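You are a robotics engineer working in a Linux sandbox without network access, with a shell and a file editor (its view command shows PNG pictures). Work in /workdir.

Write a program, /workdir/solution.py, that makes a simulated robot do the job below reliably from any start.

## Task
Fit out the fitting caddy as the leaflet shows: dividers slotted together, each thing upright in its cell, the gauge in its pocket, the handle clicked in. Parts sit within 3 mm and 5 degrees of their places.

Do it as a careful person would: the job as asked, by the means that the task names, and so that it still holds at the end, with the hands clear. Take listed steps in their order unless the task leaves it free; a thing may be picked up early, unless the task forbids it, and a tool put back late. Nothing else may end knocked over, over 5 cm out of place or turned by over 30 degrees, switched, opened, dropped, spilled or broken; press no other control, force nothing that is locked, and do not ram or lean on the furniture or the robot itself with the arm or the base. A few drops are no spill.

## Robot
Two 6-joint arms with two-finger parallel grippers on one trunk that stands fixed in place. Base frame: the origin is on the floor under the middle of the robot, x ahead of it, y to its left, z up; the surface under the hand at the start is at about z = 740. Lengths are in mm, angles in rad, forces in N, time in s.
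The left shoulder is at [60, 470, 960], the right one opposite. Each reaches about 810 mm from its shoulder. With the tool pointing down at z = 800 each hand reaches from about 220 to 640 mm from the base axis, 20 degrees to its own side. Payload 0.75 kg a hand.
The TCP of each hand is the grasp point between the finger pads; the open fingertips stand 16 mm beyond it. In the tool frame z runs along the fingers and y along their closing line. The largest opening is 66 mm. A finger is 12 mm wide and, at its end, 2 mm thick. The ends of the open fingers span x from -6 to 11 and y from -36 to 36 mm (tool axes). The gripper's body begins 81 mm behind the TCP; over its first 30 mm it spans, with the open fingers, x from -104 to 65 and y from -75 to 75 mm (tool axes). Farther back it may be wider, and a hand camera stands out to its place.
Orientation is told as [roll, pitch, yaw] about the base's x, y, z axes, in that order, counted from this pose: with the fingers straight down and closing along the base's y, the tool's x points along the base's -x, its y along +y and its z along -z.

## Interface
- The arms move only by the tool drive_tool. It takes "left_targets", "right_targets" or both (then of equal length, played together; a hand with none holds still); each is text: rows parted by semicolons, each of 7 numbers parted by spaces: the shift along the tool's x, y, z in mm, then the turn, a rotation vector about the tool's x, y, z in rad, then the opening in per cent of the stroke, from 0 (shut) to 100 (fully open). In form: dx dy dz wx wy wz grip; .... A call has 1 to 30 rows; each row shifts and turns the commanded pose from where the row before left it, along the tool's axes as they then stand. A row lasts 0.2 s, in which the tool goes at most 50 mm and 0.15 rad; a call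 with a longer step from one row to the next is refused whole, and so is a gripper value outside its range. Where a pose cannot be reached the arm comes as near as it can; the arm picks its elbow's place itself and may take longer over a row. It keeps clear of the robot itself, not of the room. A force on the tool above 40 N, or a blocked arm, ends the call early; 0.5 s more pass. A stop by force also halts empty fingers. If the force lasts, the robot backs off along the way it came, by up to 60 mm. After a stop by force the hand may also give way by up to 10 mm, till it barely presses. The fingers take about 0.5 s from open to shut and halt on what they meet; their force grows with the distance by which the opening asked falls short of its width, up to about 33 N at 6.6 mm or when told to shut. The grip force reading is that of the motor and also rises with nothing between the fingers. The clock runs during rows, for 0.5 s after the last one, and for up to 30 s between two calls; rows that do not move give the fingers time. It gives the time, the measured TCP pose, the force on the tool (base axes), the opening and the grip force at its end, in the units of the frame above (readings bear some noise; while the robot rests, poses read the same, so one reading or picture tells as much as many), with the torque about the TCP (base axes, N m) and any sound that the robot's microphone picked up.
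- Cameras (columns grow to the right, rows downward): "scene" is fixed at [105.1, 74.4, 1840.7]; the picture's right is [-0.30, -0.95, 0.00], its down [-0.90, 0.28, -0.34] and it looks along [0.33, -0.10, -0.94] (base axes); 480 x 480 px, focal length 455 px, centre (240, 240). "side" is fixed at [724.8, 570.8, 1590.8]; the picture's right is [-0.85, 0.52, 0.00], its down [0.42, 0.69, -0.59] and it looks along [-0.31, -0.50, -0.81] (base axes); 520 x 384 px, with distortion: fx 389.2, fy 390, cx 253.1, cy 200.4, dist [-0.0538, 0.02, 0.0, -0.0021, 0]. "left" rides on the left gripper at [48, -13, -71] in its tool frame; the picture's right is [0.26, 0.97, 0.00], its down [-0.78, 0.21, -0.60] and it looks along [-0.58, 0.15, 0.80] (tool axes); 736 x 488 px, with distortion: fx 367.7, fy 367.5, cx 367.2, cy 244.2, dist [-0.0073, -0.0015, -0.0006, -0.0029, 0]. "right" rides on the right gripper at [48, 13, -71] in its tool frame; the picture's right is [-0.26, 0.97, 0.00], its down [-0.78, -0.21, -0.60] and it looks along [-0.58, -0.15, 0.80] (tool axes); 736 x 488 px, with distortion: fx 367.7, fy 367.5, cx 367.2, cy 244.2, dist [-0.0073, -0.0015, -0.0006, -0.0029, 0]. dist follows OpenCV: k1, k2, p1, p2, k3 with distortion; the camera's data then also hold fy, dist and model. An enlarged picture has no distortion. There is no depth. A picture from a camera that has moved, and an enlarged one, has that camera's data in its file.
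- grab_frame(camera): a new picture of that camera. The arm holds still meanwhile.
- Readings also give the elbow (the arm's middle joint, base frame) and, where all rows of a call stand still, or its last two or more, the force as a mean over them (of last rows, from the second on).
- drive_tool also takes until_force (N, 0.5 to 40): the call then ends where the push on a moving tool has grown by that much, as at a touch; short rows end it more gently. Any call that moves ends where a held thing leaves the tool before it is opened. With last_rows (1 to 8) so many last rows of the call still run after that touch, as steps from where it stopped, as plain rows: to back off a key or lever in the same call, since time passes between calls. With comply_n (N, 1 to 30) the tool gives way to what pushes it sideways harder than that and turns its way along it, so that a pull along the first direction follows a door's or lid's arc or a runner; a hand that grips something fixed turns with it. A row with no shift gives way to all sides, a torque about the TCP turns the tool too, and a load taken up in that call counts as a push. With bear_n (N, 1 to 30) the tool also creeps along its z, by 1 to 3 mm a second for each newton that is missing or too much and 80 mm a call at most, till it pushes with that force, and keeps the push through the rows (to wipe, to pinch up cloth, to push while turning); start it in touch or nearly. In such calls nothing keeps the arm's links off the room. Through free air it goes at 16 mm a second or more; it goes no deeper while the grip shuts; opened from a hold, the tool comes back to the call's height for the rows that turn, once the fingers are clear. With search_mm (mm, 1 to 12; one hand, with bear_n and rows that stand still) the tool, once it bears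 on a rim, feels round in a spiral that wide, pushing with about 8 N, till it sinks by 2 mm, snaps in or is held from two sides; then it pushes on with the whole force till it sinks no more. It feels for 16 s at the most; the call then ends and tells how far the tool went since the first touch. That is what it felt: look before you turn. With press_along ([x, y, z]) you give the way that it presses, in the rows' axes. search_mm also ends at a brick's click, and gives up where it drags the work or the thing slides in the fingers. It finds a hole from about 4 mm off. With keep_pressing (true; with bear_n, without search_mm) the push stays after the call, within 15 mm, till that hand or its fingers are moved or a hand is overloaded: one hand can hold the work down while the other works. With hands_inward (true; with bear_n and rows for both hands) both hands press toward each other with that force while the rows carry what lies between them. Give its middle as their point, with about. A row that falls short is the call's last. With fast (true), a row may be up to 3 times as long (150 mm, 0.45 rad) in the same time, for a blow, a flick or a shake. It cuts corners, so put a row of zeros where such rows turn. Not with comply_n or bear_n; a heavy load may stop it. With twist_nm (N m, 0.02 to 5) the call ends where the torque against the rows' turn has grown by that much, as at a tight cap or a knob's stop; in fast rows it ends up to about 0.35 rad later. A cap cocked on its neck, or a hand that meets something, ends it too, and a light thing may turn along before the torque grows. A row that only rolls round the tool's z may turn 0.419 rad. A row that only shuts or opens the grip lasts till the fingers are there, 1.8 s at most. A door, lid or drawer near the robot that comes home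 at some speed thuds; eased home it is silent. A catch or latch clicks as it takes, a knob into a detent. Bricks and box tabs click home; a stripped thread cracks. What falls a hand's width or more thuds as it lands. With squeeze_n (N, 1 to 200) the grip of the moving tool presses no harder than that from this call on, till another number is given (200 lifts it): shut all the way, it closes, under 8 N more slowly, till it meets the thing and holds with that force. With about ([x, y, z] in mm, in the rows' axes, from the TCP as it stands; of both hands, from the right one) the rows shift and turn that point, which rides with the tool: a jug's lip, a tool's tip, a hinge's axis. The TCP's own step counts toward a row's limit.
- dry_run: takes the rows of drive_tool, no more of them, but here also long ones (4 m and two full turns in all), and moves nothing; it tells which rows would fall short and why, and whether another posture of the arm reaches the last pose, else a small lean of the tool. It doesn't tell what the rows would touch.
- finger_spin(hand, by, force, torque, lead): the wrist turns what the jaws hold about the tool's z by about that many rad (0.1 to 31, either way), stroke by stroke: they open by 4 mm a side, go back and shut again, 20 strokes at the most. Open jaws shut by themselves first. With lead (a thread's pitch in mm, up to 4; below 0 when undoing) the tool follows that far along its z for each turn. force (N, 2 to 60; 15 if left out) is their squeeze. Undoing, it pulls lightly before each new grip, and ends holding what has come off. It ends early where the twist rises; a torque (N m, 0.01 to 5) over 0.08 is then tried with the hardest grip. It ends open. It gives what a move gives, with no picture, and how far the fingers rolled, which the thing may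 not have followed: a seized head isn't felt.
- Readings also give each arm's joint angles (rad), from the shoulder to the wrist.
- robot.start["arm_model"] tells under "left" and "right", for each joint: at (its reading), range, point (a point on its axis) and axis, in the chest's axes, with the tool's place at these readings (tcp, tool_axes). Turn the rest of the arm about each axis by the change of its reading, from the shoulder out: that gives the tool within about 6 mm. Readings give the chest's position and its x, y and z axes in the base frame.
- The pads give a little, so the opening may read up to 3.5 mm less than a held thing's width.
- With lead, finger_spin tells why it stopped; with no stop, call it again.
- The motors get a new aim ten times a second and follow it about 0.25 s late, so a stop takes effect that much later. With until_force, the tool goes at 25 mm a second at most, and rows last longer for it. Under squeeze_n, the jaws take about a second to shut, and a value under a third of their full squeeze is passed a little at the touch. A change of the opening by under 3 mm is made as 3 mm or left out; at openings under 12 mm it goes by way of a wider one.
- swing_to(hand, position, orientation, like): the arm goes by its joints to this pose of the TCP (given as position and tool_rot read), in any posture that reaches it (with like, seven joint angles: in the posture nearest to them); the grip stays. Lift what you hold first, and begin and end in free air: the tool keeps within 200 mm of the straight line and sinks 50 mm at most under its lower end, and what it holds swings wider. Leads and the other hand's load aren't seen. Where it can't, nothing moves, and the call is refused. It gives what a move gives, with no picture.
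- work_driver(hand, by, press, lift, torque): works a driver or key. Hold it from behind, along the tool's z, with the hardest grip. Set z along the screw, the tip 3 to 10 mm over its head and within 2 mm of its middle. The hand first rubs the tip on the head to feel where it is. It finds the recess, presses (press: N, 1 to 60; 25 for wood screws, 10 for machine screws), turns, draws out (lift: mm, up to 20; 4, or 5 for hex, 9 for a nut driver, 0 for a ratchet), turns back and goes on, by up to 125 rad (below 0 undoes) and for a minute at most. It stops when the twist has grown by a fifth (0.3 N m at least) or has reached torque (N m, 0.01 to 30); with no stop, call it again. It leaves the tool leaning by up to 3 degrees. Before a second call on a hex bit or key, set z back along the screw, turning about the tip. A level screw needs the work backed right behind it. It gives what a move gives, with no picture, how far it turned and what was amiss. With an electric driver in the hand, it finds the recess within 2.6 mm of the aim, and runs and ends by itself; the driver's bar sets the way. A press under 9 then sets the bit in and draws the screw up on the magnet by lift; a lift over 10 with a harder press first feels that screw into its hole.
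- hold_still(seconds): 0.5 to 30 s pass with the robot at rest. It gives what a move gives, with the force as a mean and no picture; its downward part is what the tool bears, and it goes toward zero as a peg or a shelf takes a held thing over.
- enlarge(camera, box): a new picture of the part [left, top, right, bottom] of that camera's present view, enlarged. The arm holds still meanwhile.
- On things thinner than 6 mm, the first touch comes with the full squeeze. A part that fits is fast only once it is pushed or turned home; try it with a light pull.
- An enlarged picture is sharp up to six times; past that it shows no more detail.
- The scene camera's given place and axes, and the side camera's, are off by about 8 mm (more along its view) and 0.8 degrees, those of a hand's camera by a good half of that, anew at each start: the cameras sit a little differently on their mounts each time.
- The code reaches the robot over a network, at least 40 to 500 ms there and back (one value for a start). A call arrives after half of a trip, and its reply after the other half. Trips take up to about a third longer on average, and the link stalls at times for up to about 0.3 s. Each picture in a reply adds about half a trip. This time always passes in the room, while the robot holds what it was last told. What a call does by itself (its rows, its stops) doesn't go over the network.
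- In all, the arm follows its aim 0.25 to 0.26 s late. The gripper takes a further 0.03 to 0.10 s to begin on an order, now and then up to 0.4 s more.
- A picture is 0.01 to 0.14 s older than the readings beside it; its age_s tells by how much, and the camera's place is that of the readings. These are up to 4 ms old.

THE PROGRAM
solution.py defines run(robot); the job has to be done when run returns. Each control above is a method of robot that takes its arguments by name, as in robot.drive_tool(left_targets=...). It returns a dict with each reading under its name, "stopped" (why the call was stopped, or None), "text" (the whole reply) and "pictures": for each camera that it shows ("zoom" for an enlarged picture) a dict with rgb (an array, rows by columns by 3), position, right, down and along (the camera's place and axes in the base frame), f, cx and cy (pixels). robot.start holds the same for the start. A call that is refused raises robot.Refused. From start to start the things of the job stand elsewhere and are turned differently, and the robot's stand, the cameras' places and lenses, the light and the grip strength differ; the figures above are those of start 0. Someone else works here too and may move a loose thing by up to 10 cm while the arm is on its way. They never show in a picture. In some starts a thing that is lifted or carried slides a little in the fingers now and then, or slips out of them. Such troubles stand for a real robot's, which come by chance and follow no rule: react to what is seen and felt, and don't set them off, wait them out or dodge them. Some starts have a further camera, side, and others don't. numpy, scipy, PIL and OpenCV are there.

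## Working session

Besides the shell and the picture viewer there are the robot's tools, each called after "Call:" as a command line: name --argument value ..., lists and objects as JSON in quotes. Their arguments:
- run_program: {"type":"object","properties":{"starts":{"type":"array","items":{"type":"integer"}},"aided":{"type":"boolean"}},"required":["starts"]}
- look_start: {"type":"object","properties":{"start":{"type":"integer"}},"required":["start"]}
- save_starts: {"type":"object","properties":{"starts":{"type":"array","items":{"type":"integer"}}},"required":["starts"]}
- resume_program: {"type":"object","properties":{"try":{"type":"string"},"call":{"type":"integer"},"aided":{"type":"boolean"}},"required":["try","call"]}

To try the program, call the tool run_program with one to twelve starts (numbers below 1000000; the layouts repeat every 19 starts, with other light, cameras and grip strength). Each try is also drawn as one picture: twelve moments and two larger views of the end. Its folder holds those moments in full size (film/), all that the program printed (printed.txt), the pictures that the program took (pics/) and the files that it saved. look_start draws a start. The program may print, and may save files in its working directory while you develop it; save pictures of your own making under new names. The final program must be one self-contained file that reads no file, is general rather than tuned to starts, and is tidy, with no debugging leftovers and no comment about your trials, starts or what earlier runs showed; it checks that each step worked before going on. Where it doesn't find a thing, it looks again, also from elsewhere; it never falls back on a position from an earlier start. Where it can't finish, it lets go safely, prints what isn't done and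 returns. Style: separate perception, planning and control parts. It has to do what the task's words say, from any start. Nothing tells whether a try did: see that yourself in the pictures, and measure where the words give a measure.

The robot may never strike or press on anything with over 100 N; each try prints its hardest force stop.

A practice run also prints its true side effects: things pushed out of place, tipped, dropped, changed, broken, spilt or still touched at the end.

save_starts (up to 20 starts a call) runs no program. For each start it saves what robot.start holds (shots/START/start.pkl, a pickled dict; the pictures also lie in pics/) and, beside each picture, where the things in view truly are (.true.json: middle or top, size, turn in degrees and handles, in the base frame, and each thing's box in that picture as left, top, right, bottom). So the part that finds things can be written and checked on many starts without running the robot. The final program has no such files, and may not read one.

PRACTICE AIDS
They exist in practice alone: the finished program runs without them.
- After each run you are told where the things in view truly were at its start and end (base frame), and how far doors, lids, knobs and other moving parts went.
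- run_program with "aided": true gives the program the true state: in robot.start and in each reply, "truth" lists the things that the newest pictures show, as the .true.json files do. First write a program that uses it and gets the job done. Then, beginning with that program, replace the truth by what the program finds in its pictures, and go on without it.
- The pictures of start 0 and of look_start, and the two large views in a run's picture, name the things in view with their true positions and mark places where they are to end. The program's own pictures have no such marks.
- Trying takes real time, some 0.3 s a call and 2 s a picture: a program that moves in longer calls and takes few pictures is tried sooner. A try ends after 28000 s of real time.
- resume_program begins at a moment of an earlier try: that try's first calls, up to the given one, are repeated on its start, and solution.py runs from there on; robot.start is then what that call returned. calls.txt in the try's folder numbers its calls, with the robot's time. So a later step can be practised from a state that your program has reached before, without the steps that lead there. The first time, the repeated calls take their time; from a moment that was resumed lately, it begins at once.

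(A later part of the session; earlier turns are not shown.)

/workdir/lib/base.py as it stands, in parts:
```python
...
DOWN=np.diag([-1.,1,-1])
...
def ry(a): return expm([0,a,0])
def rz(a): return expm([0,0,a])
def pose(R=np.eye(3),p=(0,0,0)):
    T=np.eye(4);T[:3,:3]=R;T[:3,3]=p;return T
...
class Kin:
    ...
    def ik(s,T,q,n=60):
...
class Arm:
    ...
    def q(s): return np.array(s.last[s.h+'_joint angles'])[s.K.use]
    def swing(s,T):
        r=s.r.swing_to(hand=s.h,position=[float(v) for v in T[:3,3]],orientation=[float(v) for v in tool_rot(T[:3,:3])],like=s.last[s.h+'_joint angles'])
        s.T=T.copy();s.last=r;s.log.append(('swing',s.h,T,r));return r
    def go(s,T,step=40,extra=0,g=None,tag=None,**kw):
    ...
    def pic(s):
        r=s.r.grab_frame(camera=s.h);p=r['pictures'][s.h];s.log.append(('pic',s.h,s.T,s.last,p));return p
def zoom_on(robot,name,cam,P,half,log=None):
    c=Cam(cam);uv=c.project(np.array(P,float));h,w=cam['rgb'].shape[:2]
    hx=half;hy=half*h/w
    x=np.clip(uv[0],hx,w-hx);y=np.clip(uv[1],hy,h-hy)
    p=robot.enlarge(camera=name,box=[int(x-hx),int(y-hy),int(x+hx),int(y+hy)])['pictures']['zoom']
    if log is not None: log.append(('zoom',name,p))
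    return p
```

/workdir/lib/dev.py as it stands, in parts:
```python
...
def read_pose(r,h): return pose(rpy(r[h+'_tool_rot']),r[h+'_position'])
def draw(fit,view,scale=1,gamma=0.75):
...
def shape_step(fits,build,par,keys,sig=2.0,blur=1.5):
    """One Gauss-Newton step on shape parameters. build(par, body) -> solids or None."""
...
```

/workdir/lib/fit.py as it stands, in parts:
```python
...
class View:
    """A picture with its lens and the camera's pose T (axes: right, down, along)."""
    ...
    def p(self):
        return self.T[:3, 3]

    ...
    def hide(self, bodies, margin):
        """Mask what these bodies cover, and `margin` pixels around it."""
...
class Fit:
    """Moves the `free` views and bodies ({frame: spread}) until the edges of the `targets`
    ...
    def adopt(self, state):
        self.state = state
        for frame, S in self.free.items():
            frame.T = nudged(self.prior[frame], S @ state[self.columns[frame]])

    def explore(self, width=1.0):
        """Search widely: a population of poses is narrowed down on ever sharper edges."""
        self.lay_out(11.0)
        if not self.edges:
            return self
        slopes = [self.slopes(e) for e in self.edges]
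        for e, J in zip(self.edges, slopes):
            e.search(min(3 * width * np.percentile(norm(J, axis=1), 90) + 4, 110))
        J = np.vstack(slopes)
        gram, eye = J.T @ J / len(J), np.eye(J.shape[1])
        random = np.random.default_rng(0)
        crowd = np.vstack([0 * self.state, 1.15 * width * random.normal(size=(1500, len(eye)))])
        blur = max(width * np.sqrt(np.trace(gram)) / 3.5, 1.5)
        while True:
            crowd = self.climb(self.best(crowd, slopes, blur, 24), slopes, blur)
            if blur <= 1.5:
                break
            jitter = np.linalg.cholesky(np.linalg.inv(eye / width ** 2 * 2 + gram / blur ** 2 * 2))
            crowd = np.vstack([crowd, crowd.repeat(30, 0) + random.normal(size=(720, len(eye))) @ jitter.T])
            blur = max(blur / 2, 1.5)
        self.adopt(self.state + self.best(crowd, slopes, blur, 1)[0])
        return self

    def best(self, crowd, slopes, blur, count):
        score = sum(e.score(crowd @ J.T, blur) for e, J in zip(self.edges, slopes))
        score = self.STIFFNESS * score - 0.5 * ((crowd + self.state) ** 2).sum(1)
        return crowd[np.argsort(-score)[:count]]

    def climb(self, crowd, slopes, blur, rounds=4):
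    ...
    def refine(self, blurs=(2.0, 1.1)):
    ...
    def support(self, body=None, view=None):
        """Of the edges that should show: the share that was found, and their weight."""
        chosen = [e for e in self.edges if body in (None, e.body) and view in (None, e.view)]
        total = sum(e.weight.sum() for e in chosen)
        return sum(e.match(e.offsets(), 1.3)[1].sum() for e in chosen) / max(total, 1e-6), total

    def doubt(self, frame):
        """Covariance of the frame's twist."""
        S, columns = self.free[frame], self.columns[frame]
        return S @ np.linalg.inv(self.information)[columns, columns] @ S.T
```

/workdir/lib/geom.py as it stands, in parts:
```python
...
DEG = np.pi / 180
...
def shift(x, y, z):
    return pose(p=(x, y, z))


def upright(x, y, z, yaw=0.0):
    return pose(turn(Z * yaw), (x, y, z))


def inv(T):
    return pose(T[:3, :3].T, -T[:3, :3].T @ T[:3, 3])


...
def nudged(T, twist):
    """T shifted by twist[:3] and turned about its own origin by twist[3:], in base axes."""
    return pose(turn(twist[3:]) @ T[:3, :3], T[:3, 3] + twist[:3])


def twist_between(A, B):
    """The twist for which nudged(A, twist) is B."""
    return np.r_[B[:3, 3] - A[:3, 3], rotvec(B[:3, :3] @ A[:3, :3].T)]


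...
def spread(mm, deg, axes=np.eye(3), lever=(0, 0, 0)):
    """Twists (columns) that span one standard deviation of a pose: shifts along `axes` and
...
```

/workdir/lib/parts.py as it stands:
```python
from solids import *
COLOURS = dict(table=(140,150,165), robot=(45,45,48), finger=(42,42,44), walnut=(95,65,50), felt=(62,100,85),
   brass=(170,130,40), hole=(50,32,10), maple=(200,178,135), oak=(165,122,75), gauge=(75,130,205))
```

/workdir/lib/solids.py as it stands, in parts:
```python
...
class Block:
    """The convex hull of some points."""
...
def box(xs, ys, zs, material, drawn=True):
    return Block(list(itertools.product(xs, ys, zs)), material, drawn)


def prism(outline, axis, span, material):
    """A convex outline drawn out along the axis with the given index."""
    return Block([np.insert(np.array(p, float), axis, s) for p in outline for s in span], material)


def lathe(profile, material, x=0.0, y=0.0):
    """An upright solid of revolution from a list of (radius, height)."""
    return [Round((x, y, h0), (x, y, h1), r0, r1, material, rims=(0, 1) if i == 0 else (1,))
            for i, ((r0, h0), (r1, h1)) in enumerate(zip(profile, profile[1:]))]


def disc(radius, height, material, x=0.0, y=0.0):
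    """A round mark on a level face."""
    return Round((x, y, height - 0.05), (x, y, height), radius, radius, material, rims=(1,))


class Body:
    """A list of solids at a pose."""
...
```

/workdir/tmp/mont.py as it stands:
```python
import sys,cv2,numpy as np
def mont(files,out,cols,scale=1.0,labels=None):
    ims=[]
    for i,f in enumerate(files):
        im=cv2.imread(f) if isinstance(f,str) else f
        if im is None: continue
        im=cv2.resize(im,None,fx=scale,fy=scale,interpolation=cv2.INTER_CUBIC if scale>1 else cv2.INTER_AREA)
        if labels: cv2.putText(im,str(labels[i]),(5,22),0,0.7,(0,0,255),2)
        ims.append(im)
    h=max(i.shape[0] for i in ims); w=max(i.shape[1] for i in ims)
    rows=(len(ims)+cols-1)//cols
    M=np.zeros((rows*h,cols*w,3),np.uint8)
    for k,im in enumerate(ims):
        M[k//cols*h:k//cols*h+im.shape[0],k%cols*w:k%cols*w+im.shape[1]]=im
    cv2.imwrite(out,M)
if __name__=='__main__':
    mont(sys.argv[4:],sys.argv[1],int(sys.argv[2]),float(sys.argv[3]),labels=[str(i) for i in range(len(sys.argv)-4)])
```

View /workdir/tmp/a.png

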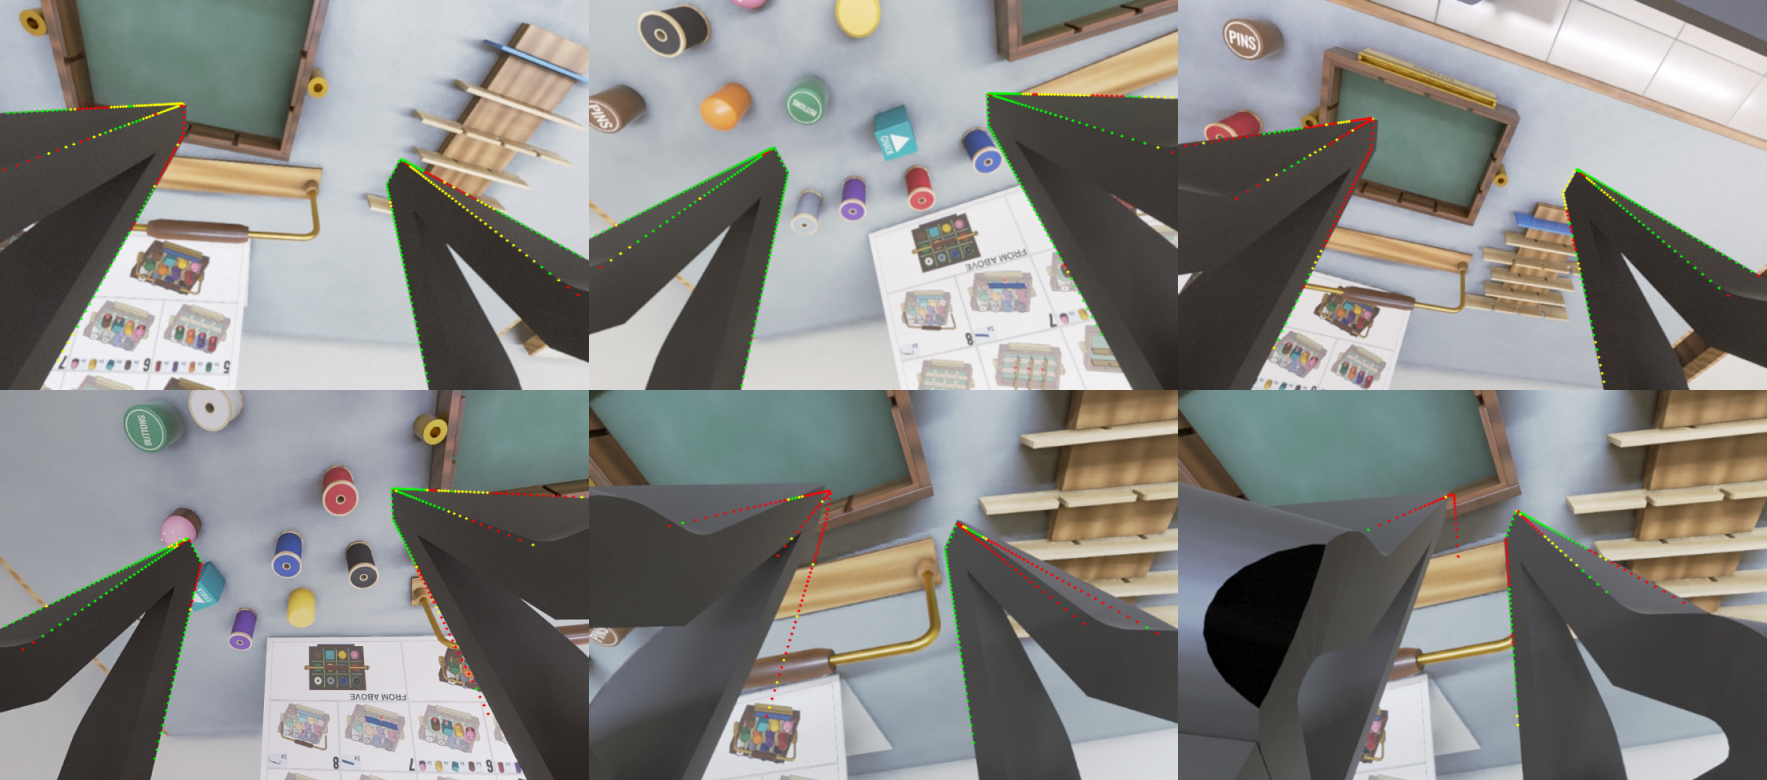

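```bash
cd /workdir; cat > tmp/fing.py <<'E'
import sys;sys.path.insert(0,'lib')
from dev import *
par=dict(x0=-.7,x1=9.3,zt=15.5,xa=-11.8,xb=24,t1=16.5,rb=24.7,ya=3,yb=3,g0=0,g1=0,dx=0,t0=.5)
class F(Block):
    def __init__(s,P):
        Block.__init__(s,P,'finger');s.edges=s.points[[[0,1],[0,4],[1,5],[3,7]]]
def build(p,body):
    gap=float(body.name);out=[]
    for s in(-1,1):
        t0=max(p['t0'],.1)
        P=[(p['x0'],p['g0'],p['zt']),(p['x1'],p['g1'],p['zt']),(p['x0'],p['g0']+t0,p['zt']),(p['x1'],p['g1']+t0,p['zt']),(p['xa'],p['ya'],-45),(p['xb'],p['yb'],-45),(-2,p['t1'],-45),(p['rb'],p['t1'],-45)]
        out.append(F([(x+s*p['dx'],s*(y+gap/2),z) for x,y,z in P]))
    return out
def mk(p,r,h,sp):
    v=View(p);v.T=inv(read_pose(r,h))@v.T
    b=type('b',(),{'name':str(r[h+'_finger_gap'])});b=Body(b.name,build(par,b))
    return Fit([v],[b],[b],{v:sp})
L=pickle.load(open('runs/005_start18/log.pkl','rb'))
P=[e for e in L if e[0]=='pic']
St=[pickle.load(open(f'shots/{n}/start.pkl','rb')) for n in range(19)]
for rnd in range(5):
    fits=[mk(s['pictures'][h],s,h,spread(3,.3)).explore(1.2).refine() for s in St for h in('left','right')]
    f0=[mk(e[-1],e[3],'left',spread(3,.3)).explore(1.2).refine() for e in (P[-5],P[-4],P[-3])]
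    for bl in ((8,6,4,3,2,1.5) if rnd<3 else (2,1.5,1.5)): o=shape_step(fits+f0,build,par,list(par),blur=bl)
    S=np.array([twist_between(f.prior[f.views[0]],f.views[0].T)*[1,1,1,1/DEG,1/DEG,1/DEG] for f in fits])
    print(o);print(S[::2].mean(0),S[1::2].mean(0),S.std(0),np.mean([f.refine().support()[0] for f in fits]))
print(np.array([f.support()[0] for f in fits]));print(np.sqrt(np.diag(fits[0].doubt(fits[0].views[0]))))
for f in f0: f.refine();print(twist_between(f.prior[f.views[0]],f.views[0].T)*[1,1,1,1/DEG,1/DEG,1/DEG])
mont([draw(f,f.views[0]) for f in fits[:3]+f0],'tmp/a.png',3,.8)
E
python3 tmp/fing.py
```

```text
x0=2.52(0.56) x1=11.80(0.50) zt=9.16(0.82) xa=-16.61(0.72) xb=22.15(0.45) t1=21.77(0.74) rb=23.09(0.47) ya=3.27(0.33) yb=3.90(0.37) g0=-1.93(0.27) g1=-1.85(0.28) dx=0.06(0.03) t0=0.88(0.19)
[-0.08  2.2   1.04  0.03  0.04  0.06] [ 0.82 -0.41 -0.49  0.1  -0.03 -0.09] [3.16 2.55 3.1  0.16 0.17 0.4 ] 0.5279192827626792
x0=3.27(0.54) x1=12.17(0.49) zt=8.53(0.79) xa=-15.41(0.69) xb=22.43(0.45) t1=21.68(0.74) rb=23.12(0.47) ya=2.20(0.30) yb=3.12(0.34) g0=-2.84(0.25) g1=-2.66(0.26) dx=-0.01(0.02) t0=1.31(0.18)
[ 0.08  1.61  0.57  0.06  0.03 -0.02] [ 0.69 -0.59 -0.25  0.08 -0.02 -0.03] [3.23 2.49 3.3  0.16 0.17 0.26] 0.5422089126311201
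x0=4.29(0.55) x1=12.98(0.50) zt=6.70(0.81) xa=-13.71(0.71) xb=22.88(0.45) t1=19.98(0.72) rb=23.60(0.46) ya=1.26(0.31) yb=2.18(0.35) g0=-3.58(0.27) g1=-3.42(0.27) dx=-0.01(0.02) t0=1.28(0.18)
[ 0.06  1.97  0.42  0.05  0.04 -0.03] [ 0.58 -0.88 -0.08  0.08 -0.02 -0.02] [3.18 2.57 3.41 0.17 0.17 0.23] 0.5435048645492623
x0=4.41(0.55) x1=13.06(0.49) zt=6.29(0.80) xa=-13.47(0.70) xb=22.89(0.45) t1=19.83(0.71) rb=23.56(0.46) ya=1.10(0.31) yb=2.02(0.34) g0=-3.71(0.26) g1=-3.55(0.26) dx=-0.02(0.02) t0=1.28(0.18)
[ 0.03  1.76  0.34  0.06  0.03 -0.06] [ 0.51 -0.95 -0.1   0.08 -0.02 -0.02] [3.12 2.52 3.4  0.16 0.17 0.21] 0.5419849015411868
x0=4.49(0.54) x1=13.13(0.49) zt=6.18(0.78) xa=-13.33(0.68) xb=22.93(0.45) t1=19.64(0.69) rb=23.62(0.46) ya=1.02(0.29) yb=1.93(0.32) g0=-3.78(0.25) g1=-3.62(0.25) dx=-0.02(0.02) t0=1.28(0.18)
[ 0.03  1.78  0.35  0.06  0.04 -0.06] [ 0.51 -0.97 -0.08  0.08 -0.02 -0.02] [3.11 2.53 3.39 0.16 0.17 0.21] 0.5423241030578513
[0.53 0.74 0.53 0.6  0.41 0.5  0.23 0.59 0.63 0.63 0.47 0.51 0.57 0.75 0.5  0.59 0.41 0.63 0.45 0.51 0.33 0.56 0.63 0.74 0.47 0.59 0.37 0.54 0.39 0.56 0.44 0.6  0.57 0.71 0.5  0.68 0.57 0.55]
[0.13 0.25 0.23 0.   0.   0.  ]
[-3.73 -2.12 -4.15  0.08 -0.16 -0.06]
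[-4.1  -1.6  -0.51  0.07 -0.14  0.06]
[-2.34 -2.59 -0.2   0.06 -0.04  0.03]
```

View /workdir/tmp/a.png

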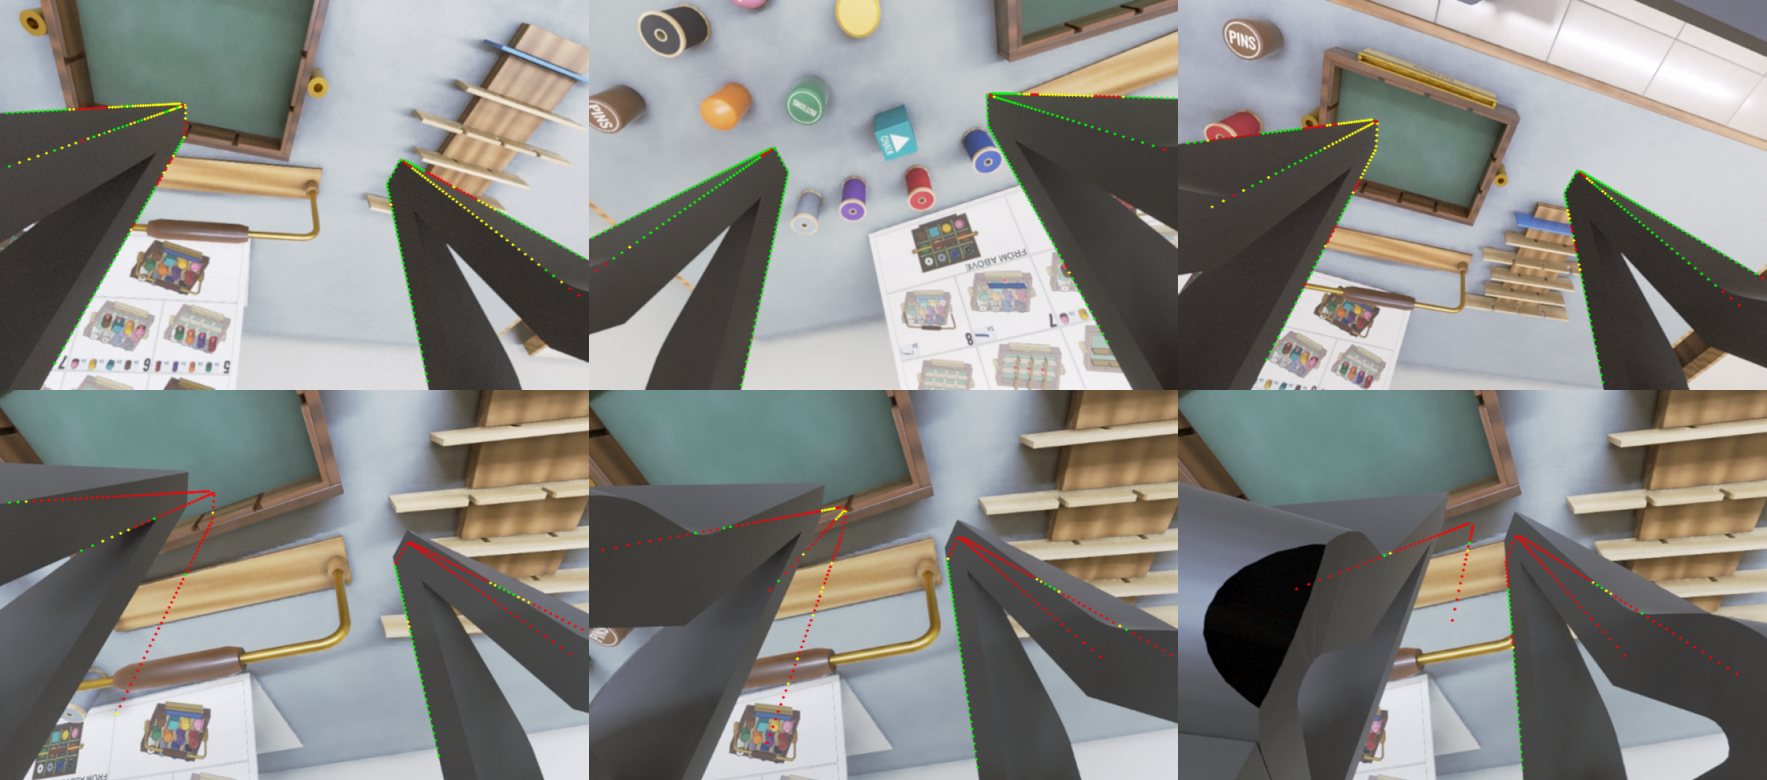

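```bash
cd /workdir; python3 - <<'E'
import re
s=open('lib/fit.py').read()
s=s.replace("""        crowd = np.vstack([0 * self.state, 1.15 * width * random.normal(size=(1500, len(eye)))])
        blur = max(width * np.sqrt(np.trace(gram)) / 3.5, 1.5)
        while True:
            crowd = self.climb(self.best(crowd, slopes, blur, 24), slopes, blur)
""","""        crowd = np.vstack([0 * self.state, 1.3 * width * random.normal(size=(2500, len(eye)))])
        blur = max(width * np.sqrt(np.trace(gram)) / 3, 1.5)
        while True:
            crowd = self.climb(self.best(crowd, slopes, blur, 30, gram), slopes, blur)
""")
s=s.replace("random.normal(size=(720, len(eye)))","random.normal(size=(30 * len(crowd), len(eye)))")
s=s.replace("self.best(crowd, slopes, blur, 1)[0]","self.best(crowd, slopes, blur, 1, gram)[0]")
s=s.replace("""    def best(self, crowd, slopes, blur, count):
""","""    def best(self, crowd, slopes, blur, count, gram):
        \"\"\"The highest scoring poses that differ from one another in the picture.\"\"\"
""")
s=s.replace("""        return crowd[np.argsort(-score)[:count]]
""","""        crowd, chosen = crowd[np.argsort(-score)], []
        while len(crowd) and len(chosen) < count:
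            chosen.append(crowd[0])
            apart = crowd - crowd[0]
            crowd = crowd[((apart @ gram) * apart).sum(1) > (0.7 * blur) ** 2]
        return np.array(chosen)
""")
open('lib/fit.py','w').write(s)
s=open('tmp/fing.py').read()
s=re.sub(r"par=dict\(.*\)","par=dict(x0=-1,x1=8.7,zt=15.8,xa=-20,xb=20,t1=24,rb=21,ya=4.5,yb=5.5,g0=0,g1=0,dx=0,t0=1.4)",s,1)
s=s.replace("list(par),blur","[k for k in par if k not in('g0','g1','dx')],blur").replace("range(5)","range(3)").replace("rnd<3","rnd<2")
open('tmp/fing.py','w').write(s)
E
time python3 tmp/fing.py
```

```text
x0=-0.98(0.43) x1=8.97(0.42) zt=15.72(0.47) xa=-21.80(0.53) xb=20.59(0.45) t1=27.28(0.70) rb=21.45(0.47) ya=5.53(0.17) yb=6.59(0.26) t0=1.35(0.19)
[ 0.07  0.93  0.61  0.09  0.04 -0.02] [ 0.79  0.46 -0.28  0.05 -0.02 -0.03] [3.52 2.43 3.57 0.17 0.17 0.28] 0.5415678278273551
x0=-1.05(0.43) x1=8.89(0.42) zt=15.86(0.47) xa=-21.91(0.53) xb=20.52(0.45) t1=27.50(0.70) rb=21.37(0.47) ya=5.54(0.17) yb=6.65(0.26) t0=1.38(0.19)
[ 0.12  0.74  0.38  0.09  0.04 -0.05] [ 0.72  0.45 -0.12  0.05 -0.02 -0.04] [3.52 2.38 3.79 0.17 0.17 0.24] 0.5420985425156402
x0=-1.19(0.43) x1=8.76(0.42) zt=15.90(0.47) xa=-22.07(0.54) xb=20.39(0.45) t1=27.64(0.71) rb=21.20(0.47) ya=5.53(0.17) yb=6.67(0.27) t0=1.37(0.19)
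[ 0.07  0.75  0.3   0.09  0.04 -0.09] [ 0.57  0.45 -0.04  0.05 -0.02 -0.05] [3.44 2.39 3.84 0.17 0.17 0.21] 0.5397778341383533
[0.53 0.73 0.53 0.6  0.41 0.5  0.22 0.59 0.62 0.62 0.47 0.5  0.56 0.75 0.5  0.59 0.42 0.63 0.46 0.5  0.33 0.55 0.63 0.74 0.46 0.59 0.38 0.53 0.39 0.56 0.44 0.59 0.57 0.71 0.5  0.68 0.57 0.55]
[0.14 0.26 0.25 0.   0.   0.  ]
[-3.53 -3.82 -2.26  0.14 -0.16  0.03]
[-3.94 -2.16 -0.88  0.07 -0.13  0.03]
[-4.25 -1.01 -1.11  0.05 -0.04 -0.  ]<stdin>:28: DeprecationWarning: 'count' is passed as positional argument

real	0m16.362s
user	0m24.606s
sys	0m1.167s
```

```bash
cd /workdir; cat > tmp/fing2.py <<'E'
exec(open('tmp/fing.py').read().split('St=')[0])
par.update(x0=-1.1,x1=8.8,zt=15.9,xa=-22,xb=20.4,t1=27.6,rb=21.2,ya=5.5,yb=6.7,t0=1.4)
out=[]
for e in (P[-5],P[-4],P[6]):
  for init in ((0,0,0),(-8,-2,0)):
    f=mk(e[-1],e[3],'left',spread(3.5,.3));f.adopt(np.r_[np.array(init)/3.5,0,0,0]);f.explore(1.2 if init[0]==0 else .5).refine()
    print(init,twist_between(f.prior[f.views[0]],f.views[0].T)*[1,1,1,1/DEG,1/DEG,1/DEG],f.support(),(f.state**2).sum()/2)
    out.append(draw(f,f.views[0]))
mont(out,'tmp/a.png',3,.8)
E
python3 tmp/fing2.py
```

```text
(0, 0, 0) [-4.36 -2.79  0.1   0.11 -0.14  0.03] (np.float64(0.19409151466451854), np.float64(230.20000000000002)) 1.2767296240529118
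(-8, -2, 0) [-10.88   2.28   2.62   0.2   -0.03  -0.15] (np.float64(0.3709063183272614), np.float64(248.4)) 5.676320718699992
(0, 0, 0) [-3.92 -2.28 -1.69  0.08 -0.12  0.  ] (np.float64(0.2307022811001599), np.float64(219.40000000000003)) 1.0661047626316082
(-8, -2, 0) [-11.2    2.26   2.94   0.23   0.    -0.12] (np.float64(0.3921025442395159), np.float64(252.39999999999998)) 6.049692527346283
(0, 0, 0) [-11.3    2.42   2.66   0.16  -0.03  -0.11] (np.float64(0.5788540418403303), np.float64(250.79999999999998)) 5.95165099680929
(-8, -2, 0) [-11.3    2.42   2.66   0.16  -0.03  -0.11] (np.float64(0.5764599080529703), np.float64(247.79999999999998)) 5.955316652588783
```

View /workdir/tmp/a.png

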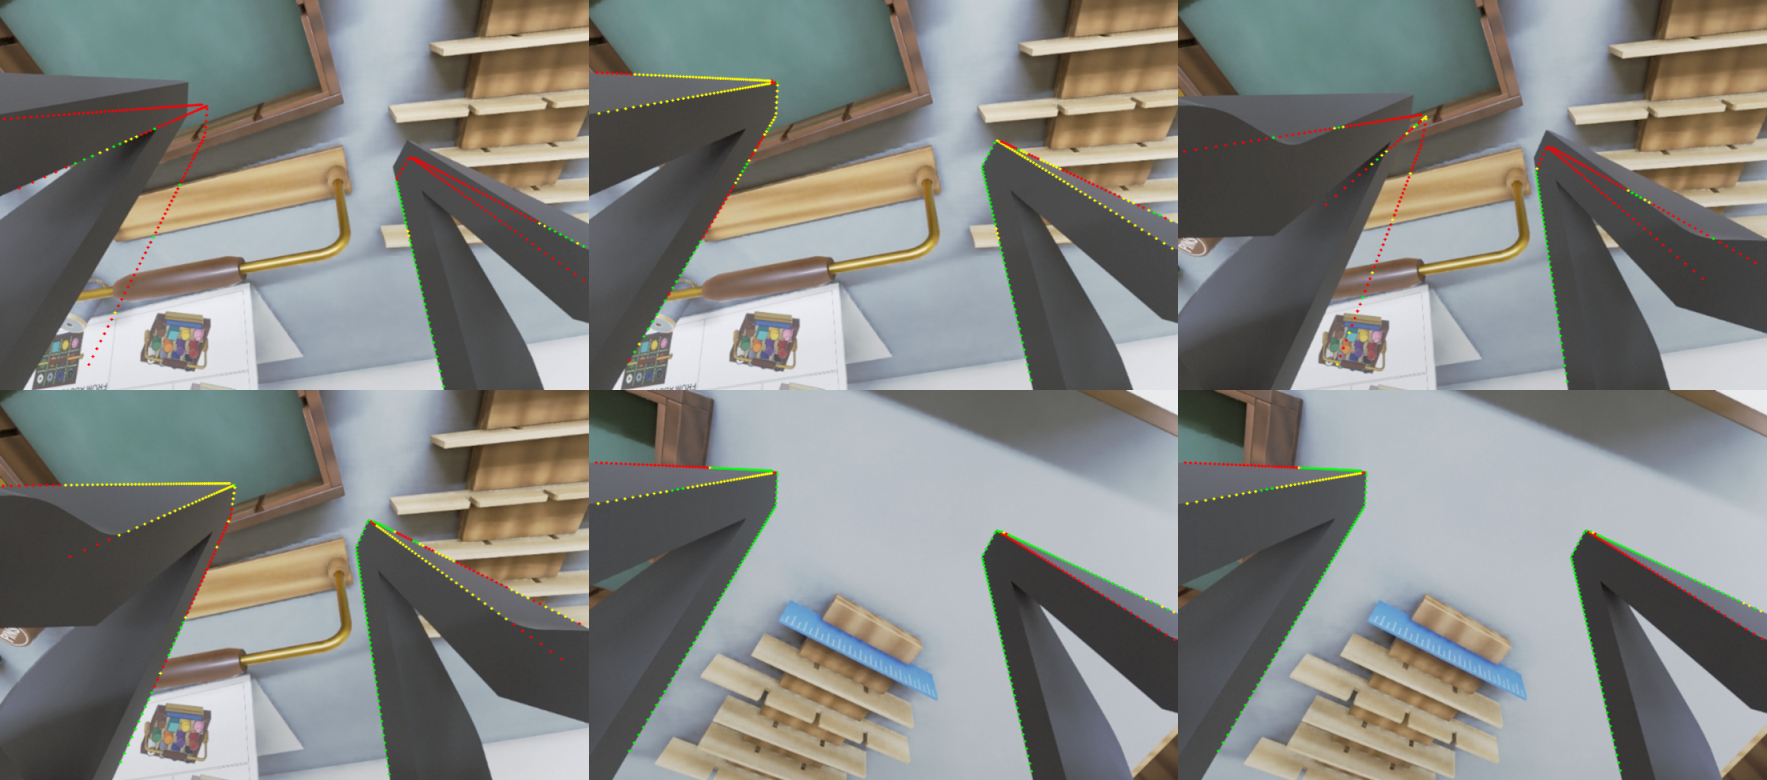

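```bash
cd /workdir; cat > lib/parts.py <<'E'
from solids import *
COLOURS = dict(table=(140,150,165), robot=(45,45,48), finger=(48,48,52), walnut=(95,65,50), felt=(62,100,85),
   brass=(170,130,40), hole=(50,32,10), maple=(200,178,135), oak=(165,122,75), gauge=(75,130,205))

def finger_solids(gap, material='finger'):
    corners = [(-1.1, 0, 15.9), (8.8, 0, 15.9), (-1.1, 1.4, 15.9), (8.8, 1.4, 15.9),
               (-22, 5.5, -45), (20.4, 6.7, -45), (-14, 27.6, -45), (21.2, 27.6, -45)]
    out = []
    for side in (-1, 1):
        blade = Block([(x, side * (y + gap / 2), z) for x, y, z in corners], material)
        blade.edges = blade.points[[[0, 1], [0, 4], [1, 5], [3, 7]]]
        out += [blade, Block([(x, side * (y + gap / 2), z) for x, y, z in
                              [(-22, 5.5, -45), (25, 6, -45), (-14, 28, -45), (25, 28, -45),
                               (-34, 7, -81), (34, 7, -81), (-30, 42, -81), (34, 42, -81), (30, 7, -54), (30, 34, -54)]], 'robot', False)]
    return out
E
cat > tmp/cad.py <<'E'
import sys;sys.path.insert(0,'lib')
from dev import *
par=dict(ox=114,oy=88,wx=106,wy=80,ix=102,iy=76,H=36,Hl=36,fl=6,g=2.5,cw=1.5,ch=3,px=52,py=26,sx=124,sr=10,sh=4.5,sz0=6,sz1=36,kx=78,ky=98,ki=95.5,kj=90.5,kz0=4,kz1=30,kxi=76)
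def build(p,body):
    if body.name!='caddy': return None
    g=type('p',(),p);S=[box((-g.wx,g.wx),(-g.wy,g.wy),(0,g.fl),'felt',False)]
    for s in(-1,1):
        S+=[box((-g.ox,g.ox),(s*g.wy,s*g.oy),(0,g.H),'walnut'),box((s*g.wx,s*g.ox),(-g.wy,g.wy),(0,g.H),'walnut')]
        for axis,span,cuts,end in((1,(s*g.iy,s*g.wy),(-g.px,0,g.px),g.wx),(0,(s*g.ix,s*g.wx),(-g.py,g.py),g.iy)):
            st=[None,*cuts,None]
            for a,b in zip(st,st[1:]):
                o=[(-end,g.fl),(-end,g.Hl)] if a is None else [(a+g.g,g.fl),(a+g.g,g.Hl-g.ch),(a+g.g+g.cw,g.Hl)]
                o+=[(end,g.fl),(end,g.Hl)] if b is None else [(b-g.g,g.fl),(b-g.g,g.Hl-g.ch),(b-g.g-g.cw,g.Hl)]
                S.append(prism(o,axis,span,'walnut'))
        S+=lathe([(g.sr,g.sz0),(g.sr,g.sz1)],'brass',s*g.sx)+[disc(g.sh,g.sz1+.02,'hole',s*g.sx)]
        S.append(box((s*g.kxi,s*g.kx),(-g.ki,-g.kj),(g.kz0,g.kz1),'brass'))
    S+=[box((-g.kx,g.kx),(-g.ky,-g.ki),(g.kz0,g.kz1),'brass'),box((-g.kx,g.kx),(-g.kj,-g.oy),(g.kz0,g.kz1),'brass')]
    return S
caddy=Body('caddy',build(par,type('b',(),{'name':'caddy'})),upright(383,141,740,-92*DEG)@shift(0,5,0))
L=pickle.load(open('runs/005_start18/log.pkl','rb'))
mount=np.array([-11.2,2.3,2.8,.18*DEG,0,-.12*DEG])
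fits=[];base=None
for e in L:
    if e[0]=='pic':
        v=View(e[-1]);Tr=read_pose(e[3],'left');X0=inv(Tr)@v.T;Xm=nudged(X0,mount);v.T=Tr@Xm
        fing=Body('f',finger_solids(66,'robot'),Tr);v.hide([fing],6);hv=v.hidden
        t=time.time();f=Fit([v],[caddy],[caddy],{v:spread(6,2.5,lever=Tr[:3,3]-v.p)}).explore().refine();base=v
        tw=twist_between(Tr,v.T@inv(Xm));print(len(fits),Tr[:3,3],tw[:3],tw[3:]/DEG,np.round(f.support(),2),round(time.time()-t,2))
        fits.append(f)
        if len(fits)>16: break
    elif e[0]=='zoom' and e[1]=='left':
        v=View(e[-1],base.T);v.hide([Body('f',finger_solids(66,'robot'),base.T@inv(Xm))],14)
        fits.append(Fit([v],[caddy],[caddy],{v:spread(.5,.2)}).explore().refine())
    elif e[0]=='zoom' and e[1]=='scene':
        v=View(e[-1]);fits.append(Fit([v],[caddy],[caddy],{v:spread(6,.6)}).explore().refine())
fits=[f for f in fits if f.support()[1]>20]
if __name__=='__main__':
  for bl in (4,3,3,2,2,1.5,1.5): o=shape_step(fits,build,par,[k for k in par if k not in('px','H')],blur=bl)
  print(o)
  for f in fits: f.refine()
  print([round(f.support()[0],2) for f in fits])
  mont([draw(f,f.views[0]) for i,f in enumerate(fits) if i in(0,1,2,3,5,6,9,14,15,16,17,12)],'tmp/a.png',3,.9)
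E
time python3 tmp/cad.py
```

```text
1 [325.9 144.4 893.7] [ 0.13 -0.91  4.51] [-0.46  2.47  3.6 ] [  0.34 520.92] 0.14
2 [326.6 145.6 815.4] [-0.16  1.52  1.2 ] [-0.48  2.12  4.51] [  0.3  616.53] 0.3
5 [376.3 202.  817.5] [-1.32  1.36  0.95] [-0.96  1.97  4.45] [  0.32 431.59] 0.21
8 [292.7 141.6 837.5] [ 0.62 -1.42  5.9 ] [-0.95  2.1   3.77] [  0.28 355.61] 0.07
12 [386.7 267.9 835.5] [ 0.5  -2.03  5.95] [-0.2   2.43  4.05] [  0.47 314.39] 0.08
15 [347.2 142.5 873.9] [-1.56  1.02  2.24] [-0.51  1.97  3.81] [  0.39 516.64] 0.2
16 [327.3 378.9 894. ] [ 0.33 -2.78  0.03] [-1.62  0.92  2.17] [ 0.47 39.  ] 0.03
ox=114.37(0.22) oy=88.14(0.16) wx=106.81(0.26) wy=80.26(0.20) ix=102.36(0.22) iy=76.38(0.16) Hl=36.53(0.06) fl=6.53(0.09) g=2.59(0.06) cw=1.05(0.10) ch=2.15(0.42) py=26.23(0.07) sx=124.51(0.23) sr=9.97(0.03) sh=4.46(0.08) sz0=5.43(1.97) sz1=36.37(0.08) kx=79.69(0.47) ky=98.04(0.17) ki=95.67(0.18) kj=91.24(0.18) kz0=5.68(1.60) kz1=34.27(0.50) kxi=75.42(0.94)
[np.float64(0.37), np.float64(0.34), np.float64(0.33), np.float64(0.28), np.float64(0.34), np.float64(0.37), np.float64(0.5), np.float64(0.52), np.float64(0.26), np.float64(0.27), np.float64(0.39), np.float64(0.39), np.float64(0.48), np.float64(0.42), np.float64(0.42), np.float64(0.43), np.float64(0.48)]
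real	0m7.996s
user	0m8.641s
sys	0m0.307s
```

View /workdir/tmp/a.png

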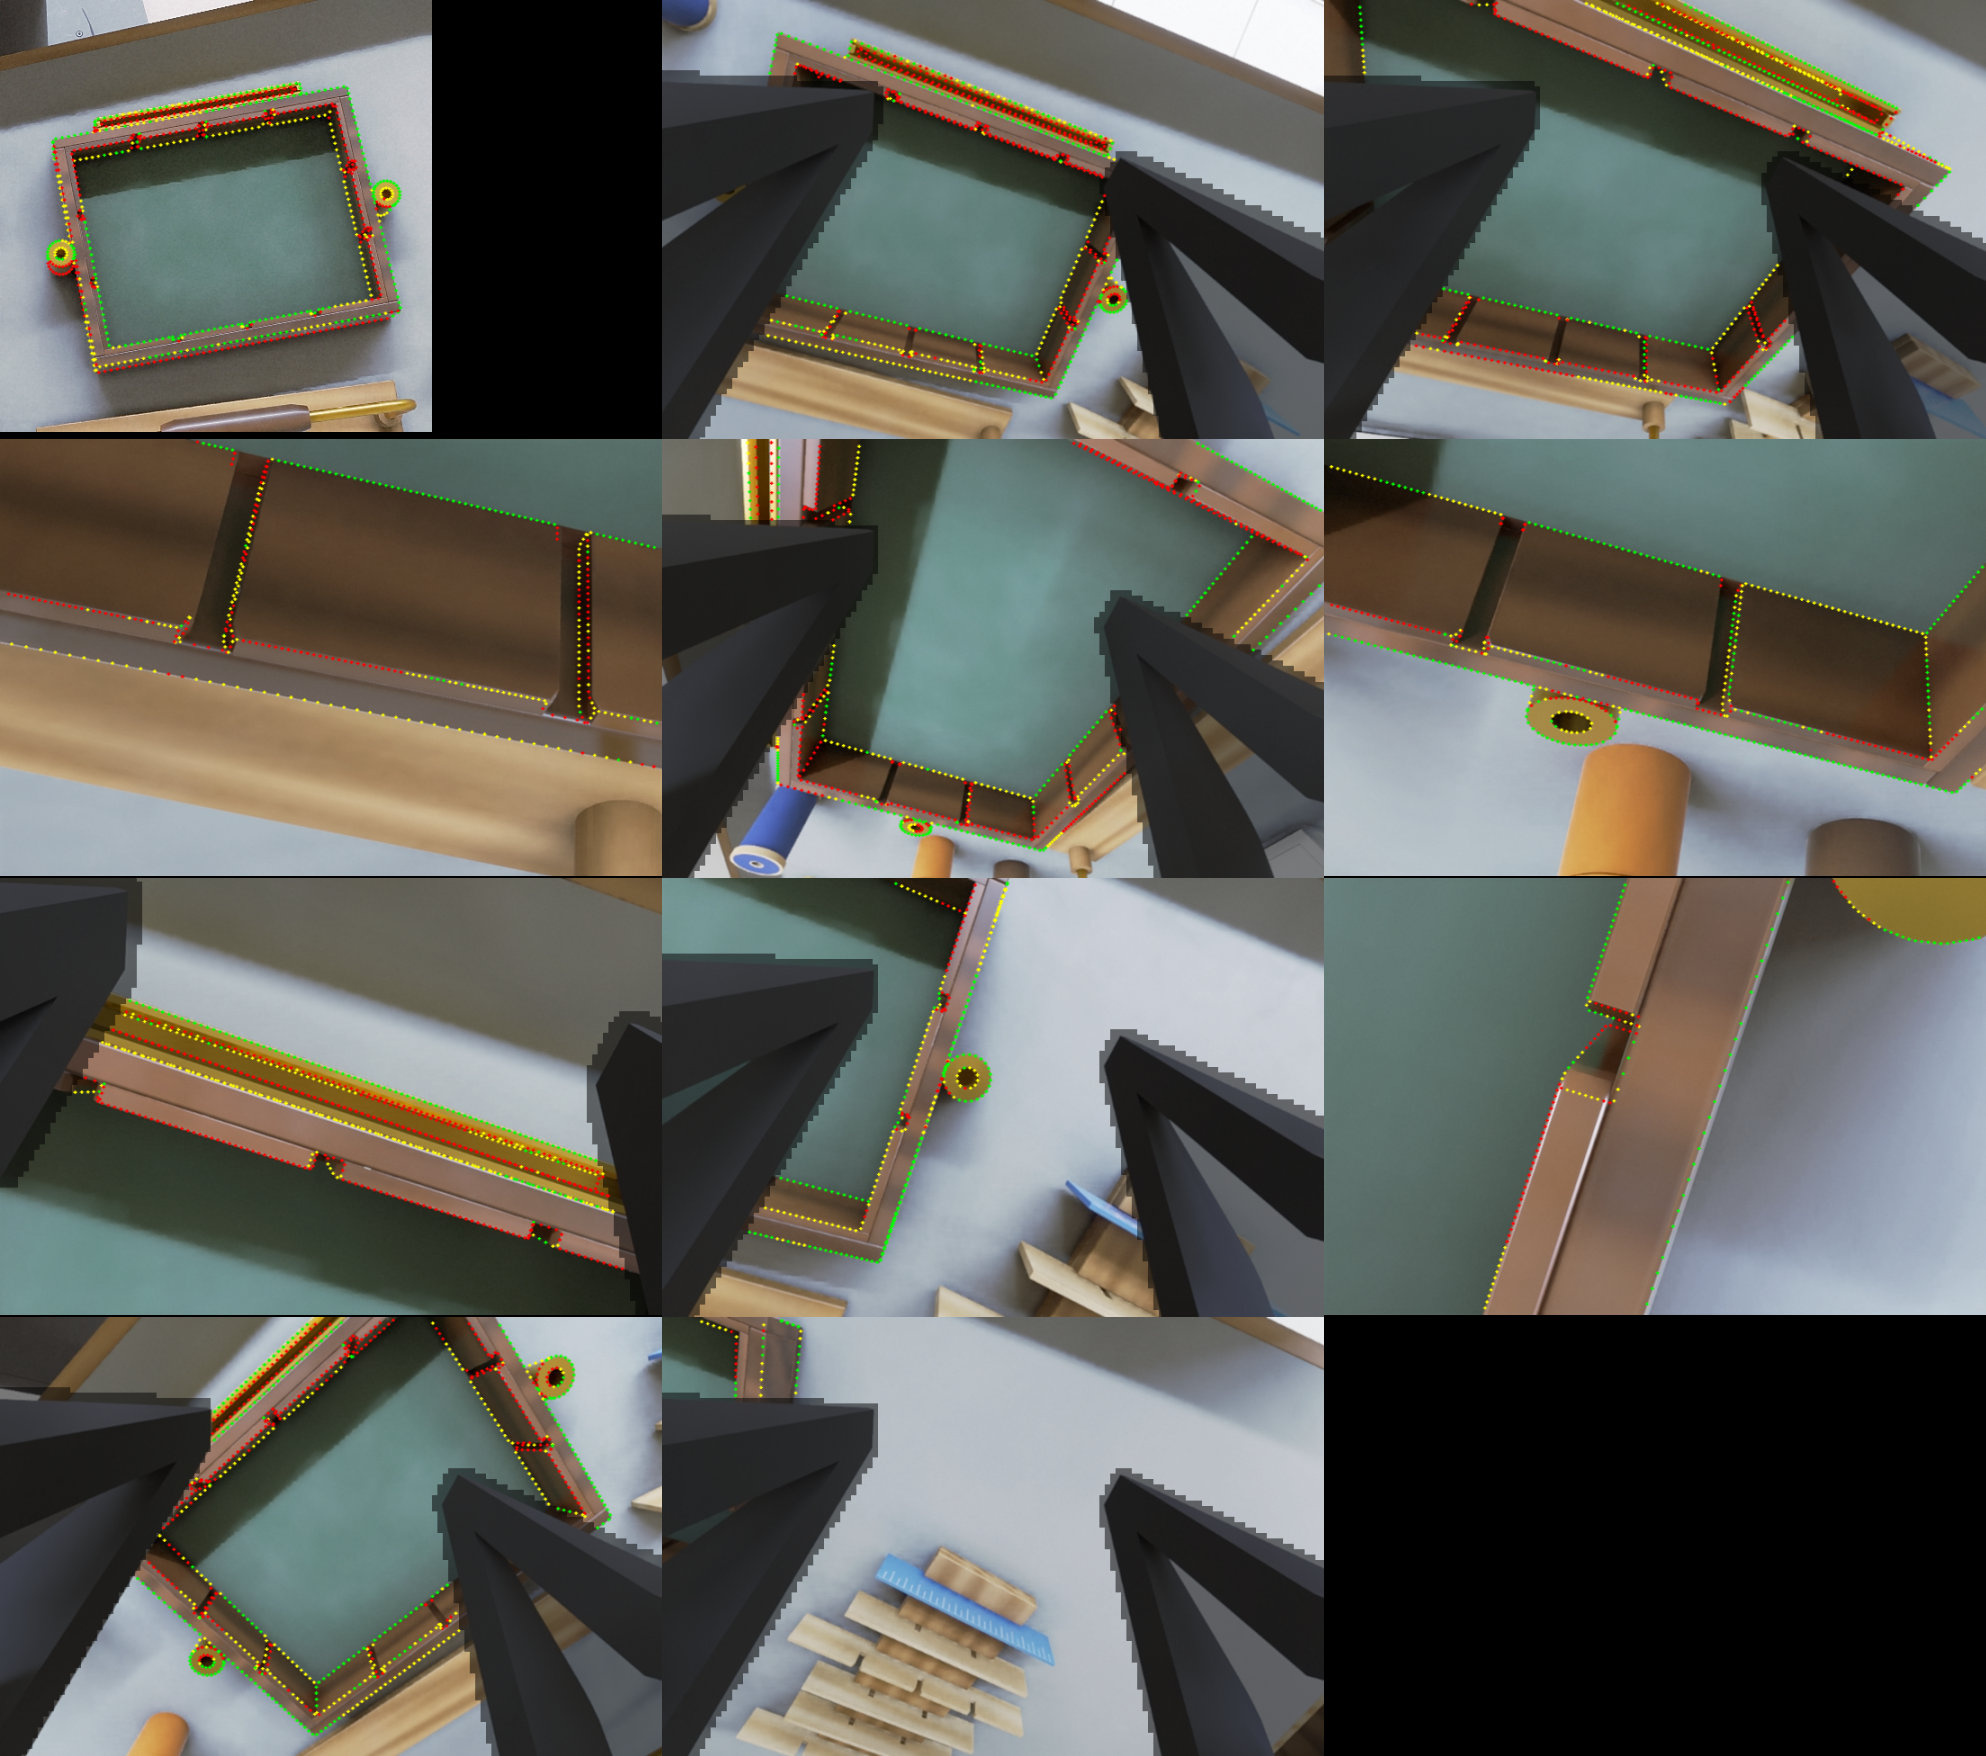

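```bash
cd /workdir; cat > solution.py <<'E'
import sys;sys.path.insert(0,'/workdir/lib')
from base import *
def run(robot):
    LOG=[]
    L=Arm(robot,'left',LOG);R=Arm(robot,'right',LOG)
    r=R.swing(pose(DOWN,[300,-450,1000]))
    r=L.swing(pose(DOWN,[300,450,1000]))
    def view(A,tcp,yaw,pitch,zs=()):
        T=pose(rz(np.radians(yaw))@ry(np.radians(pitch))@DOWN,tcp)
        if A.K.ik(T,A.q())[1]>0.1: print('unreachable',tcp);return
        A.go(T);t=time.time();p=A.pic();t=time.time()-t;t2=time.time()
        for P,h in zs: zoom_on(robot,A.h,p,P,h,LOG)
        print(round(t,2),round(time.time()-t2,2),len(zs))
    for P in ([388,141,760],[560,130,780],[550,380,760]): zoom_on(robot,'scene',robot.start['pictures']['scene'],P,70,LOG)
    zoom_on(robot,'scene',robot.start['pictures']['scene'],[450,-220,760],110,LOG)
    view(R,[300,-230,900],0,0)
    view(R,[330,-230,850],0,-25,[([400,-230,770],120),([526,-231,770],100)])
    view(R,[330,-400,850],45,-20,[([405,-352,770],120)])
    view(R,[230,-343,860],0,10,[([277,-343,770],120)])
    view(R,[330,-180,850],50,-20,[([412,-76,770],120)])
    view(R,[430,-280,860],60,-10)
    view(R,[400,-130,870],110,-20)
    view(R,[380,-200,860],170,-20)
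    view(R,[380,-250,880],-90,-15)
    view(R,[400,-60,900],45,-20)
    R.go(pose(DOWN,[300,-450,1000]))
    view(L,[400,140,900],0,-20,[([560,130,800],200)])
    view(L,[450,330,900],-60,-15,[([560,250,780],120)])
    view(L,[420,180,860],-10,-25,[([560,250,760],120),([560,130,830],140)])
    view(L,[380,420,880],-15,-10,[([534,384,760],160)])
    view(L,[510,540,830],-100,-20,[([560,485,760],120)])
    view(L,[520,420,900],-105,10,[([534,384,760],160)])
    view(L,[300,330,840],-90,-30,[([388,265,760],120)])
    pickle.dump(LOG,open('log.pkl','wb'))
E
```

```text
(no output)
```

Call:
run_program --starts '[18]'

```text
start 18: the program ran to its end; ended at 67 s after 52 calls; force stops 0; side effects: none; picture: runs/006_start18/film.png
truly, at the start (base frame, mm): fitting caddy middle [383.0, 141.0, 758.0], turned -92.0 degrees; long divider middle [534.0, 384.0, 760.0], turned -105.0 degrees; long divider middle [656.0, 351.0, 760.0], turned -105.0 degrees; short divider middle [493.0, 395.0, 760.0], turned -105.0 degrees; short divider middle [574.0, 373.0, 760.0], turned -105.0 degrees; short divider middle [615.0, 362.0, 760.0], turned -105.0 degrees; hem gauge middle [453.0, 406.0, 762.0], turned -105.0 degrees; thread reel middle [405.0, -352.0, 767.0], turned -29.0 degrees; thread reel middle [290.0, -38.0, 767.0], turned -10.0 degrees; thread reel middle [610.0, -123.0, 767.0], turned -92.0 degrees; thread reel middle [556.0, -119.0, 767.0], turned -101.0 degrees; thread reel middle [508.0, -319.0, 767.0], turned -88.0 degrees; thread reel middle [533.0, -397.0, 767.0], turned -107.0 degrees; needle case middle [412.0, -76.0, 768.0], turned -149.0 degrees; button pot middle [526.0, -231.0, 764.0], turned 7.0 degrees; pincushion middle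 [277.0, -343.0, 765.0], turned 130.0 degrees
truly, at the end (base frame, mm): fitting caddy middle [383.0, 141.0, 758.0], turned -92.0 degrees; long divider middle [534.0, 384.0, 760.0], turned -105.0 degrees; long divider middle [656.0, 351.0, 760.0], turned -105.0 degrees; short divider middle [493.0, 395.0, 760.0], turned -105.0 degrees; short divider middle [574.0, 373.0, 760.0], turned -105.0 degrees; short divider middle [615.0, 362.0, 760.0], turned -105.0 degrees; hem gauge middle [453.0, 406.0, 762.0], turned -105.0 degrees; thread reel middle [405.0, -352.0, 767.0], turned -29.0 degrees; thread reel middle [290.0, -38.0, 767.0], turned -10.0 degrees; thread reel middle [610.0, -123.0, 767.0], turned -92.0 degrees; thread reel middle [556.0, -119.0, 767.0], turned -101.0 degrees; thread reel middle [508.0, -319.0, 767.0], turned -88.0 degrees; thread reel middle [533.0, -397.0, 767.0], turned -107.0 degrees; needle case middle [412.0, -76.0, 768.0], turned -149.0 degrees; button pot middle [526.0, -231.0, 764.0], turned 7.0 degrees; pincushion middle [277.0, -343.0, 765.0], turned 130.0 degrees
0.83 0.0 0
0.9 1.51 2
0.79 0.74 1
0.86 0.78 1
0.94 0.81 1
0.9 0.0 0
1.27 0.0 0
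1.11 0.0 0
unreachable [380, -250, 880]
1.02 0.0 0
0.96 0.76 1
0.89 0.87 1
0.82 1.56 2
0.89 0.93 1
0.92 0.87 1
0.85 0.78 1
0.93 0.74 1
```

```bash
cd /workdir; cat > tmp/showlog.py <<'E'
import sys;sys.path.insert(0,'lib')
from dev import *
L=pickle.load(open(sys.argv[1]+'/log.pkl','rb'))
P=[e[-1]['rgb'][...,::-1] for e in L if e[0] in('pic','zoom')]
idx=eval(sys.argv[2]);idx=[i for i in idx if i<len(P)];print(len(P))
mont([P[i] for i in idx],'tmp/a.png',int(sys.argv[3]),float(sys.argv[4]),idx)
E
python3 tmp/showlog.py runs/006_start18 "range(3,19)" 4 0.67
```

```text
33
```

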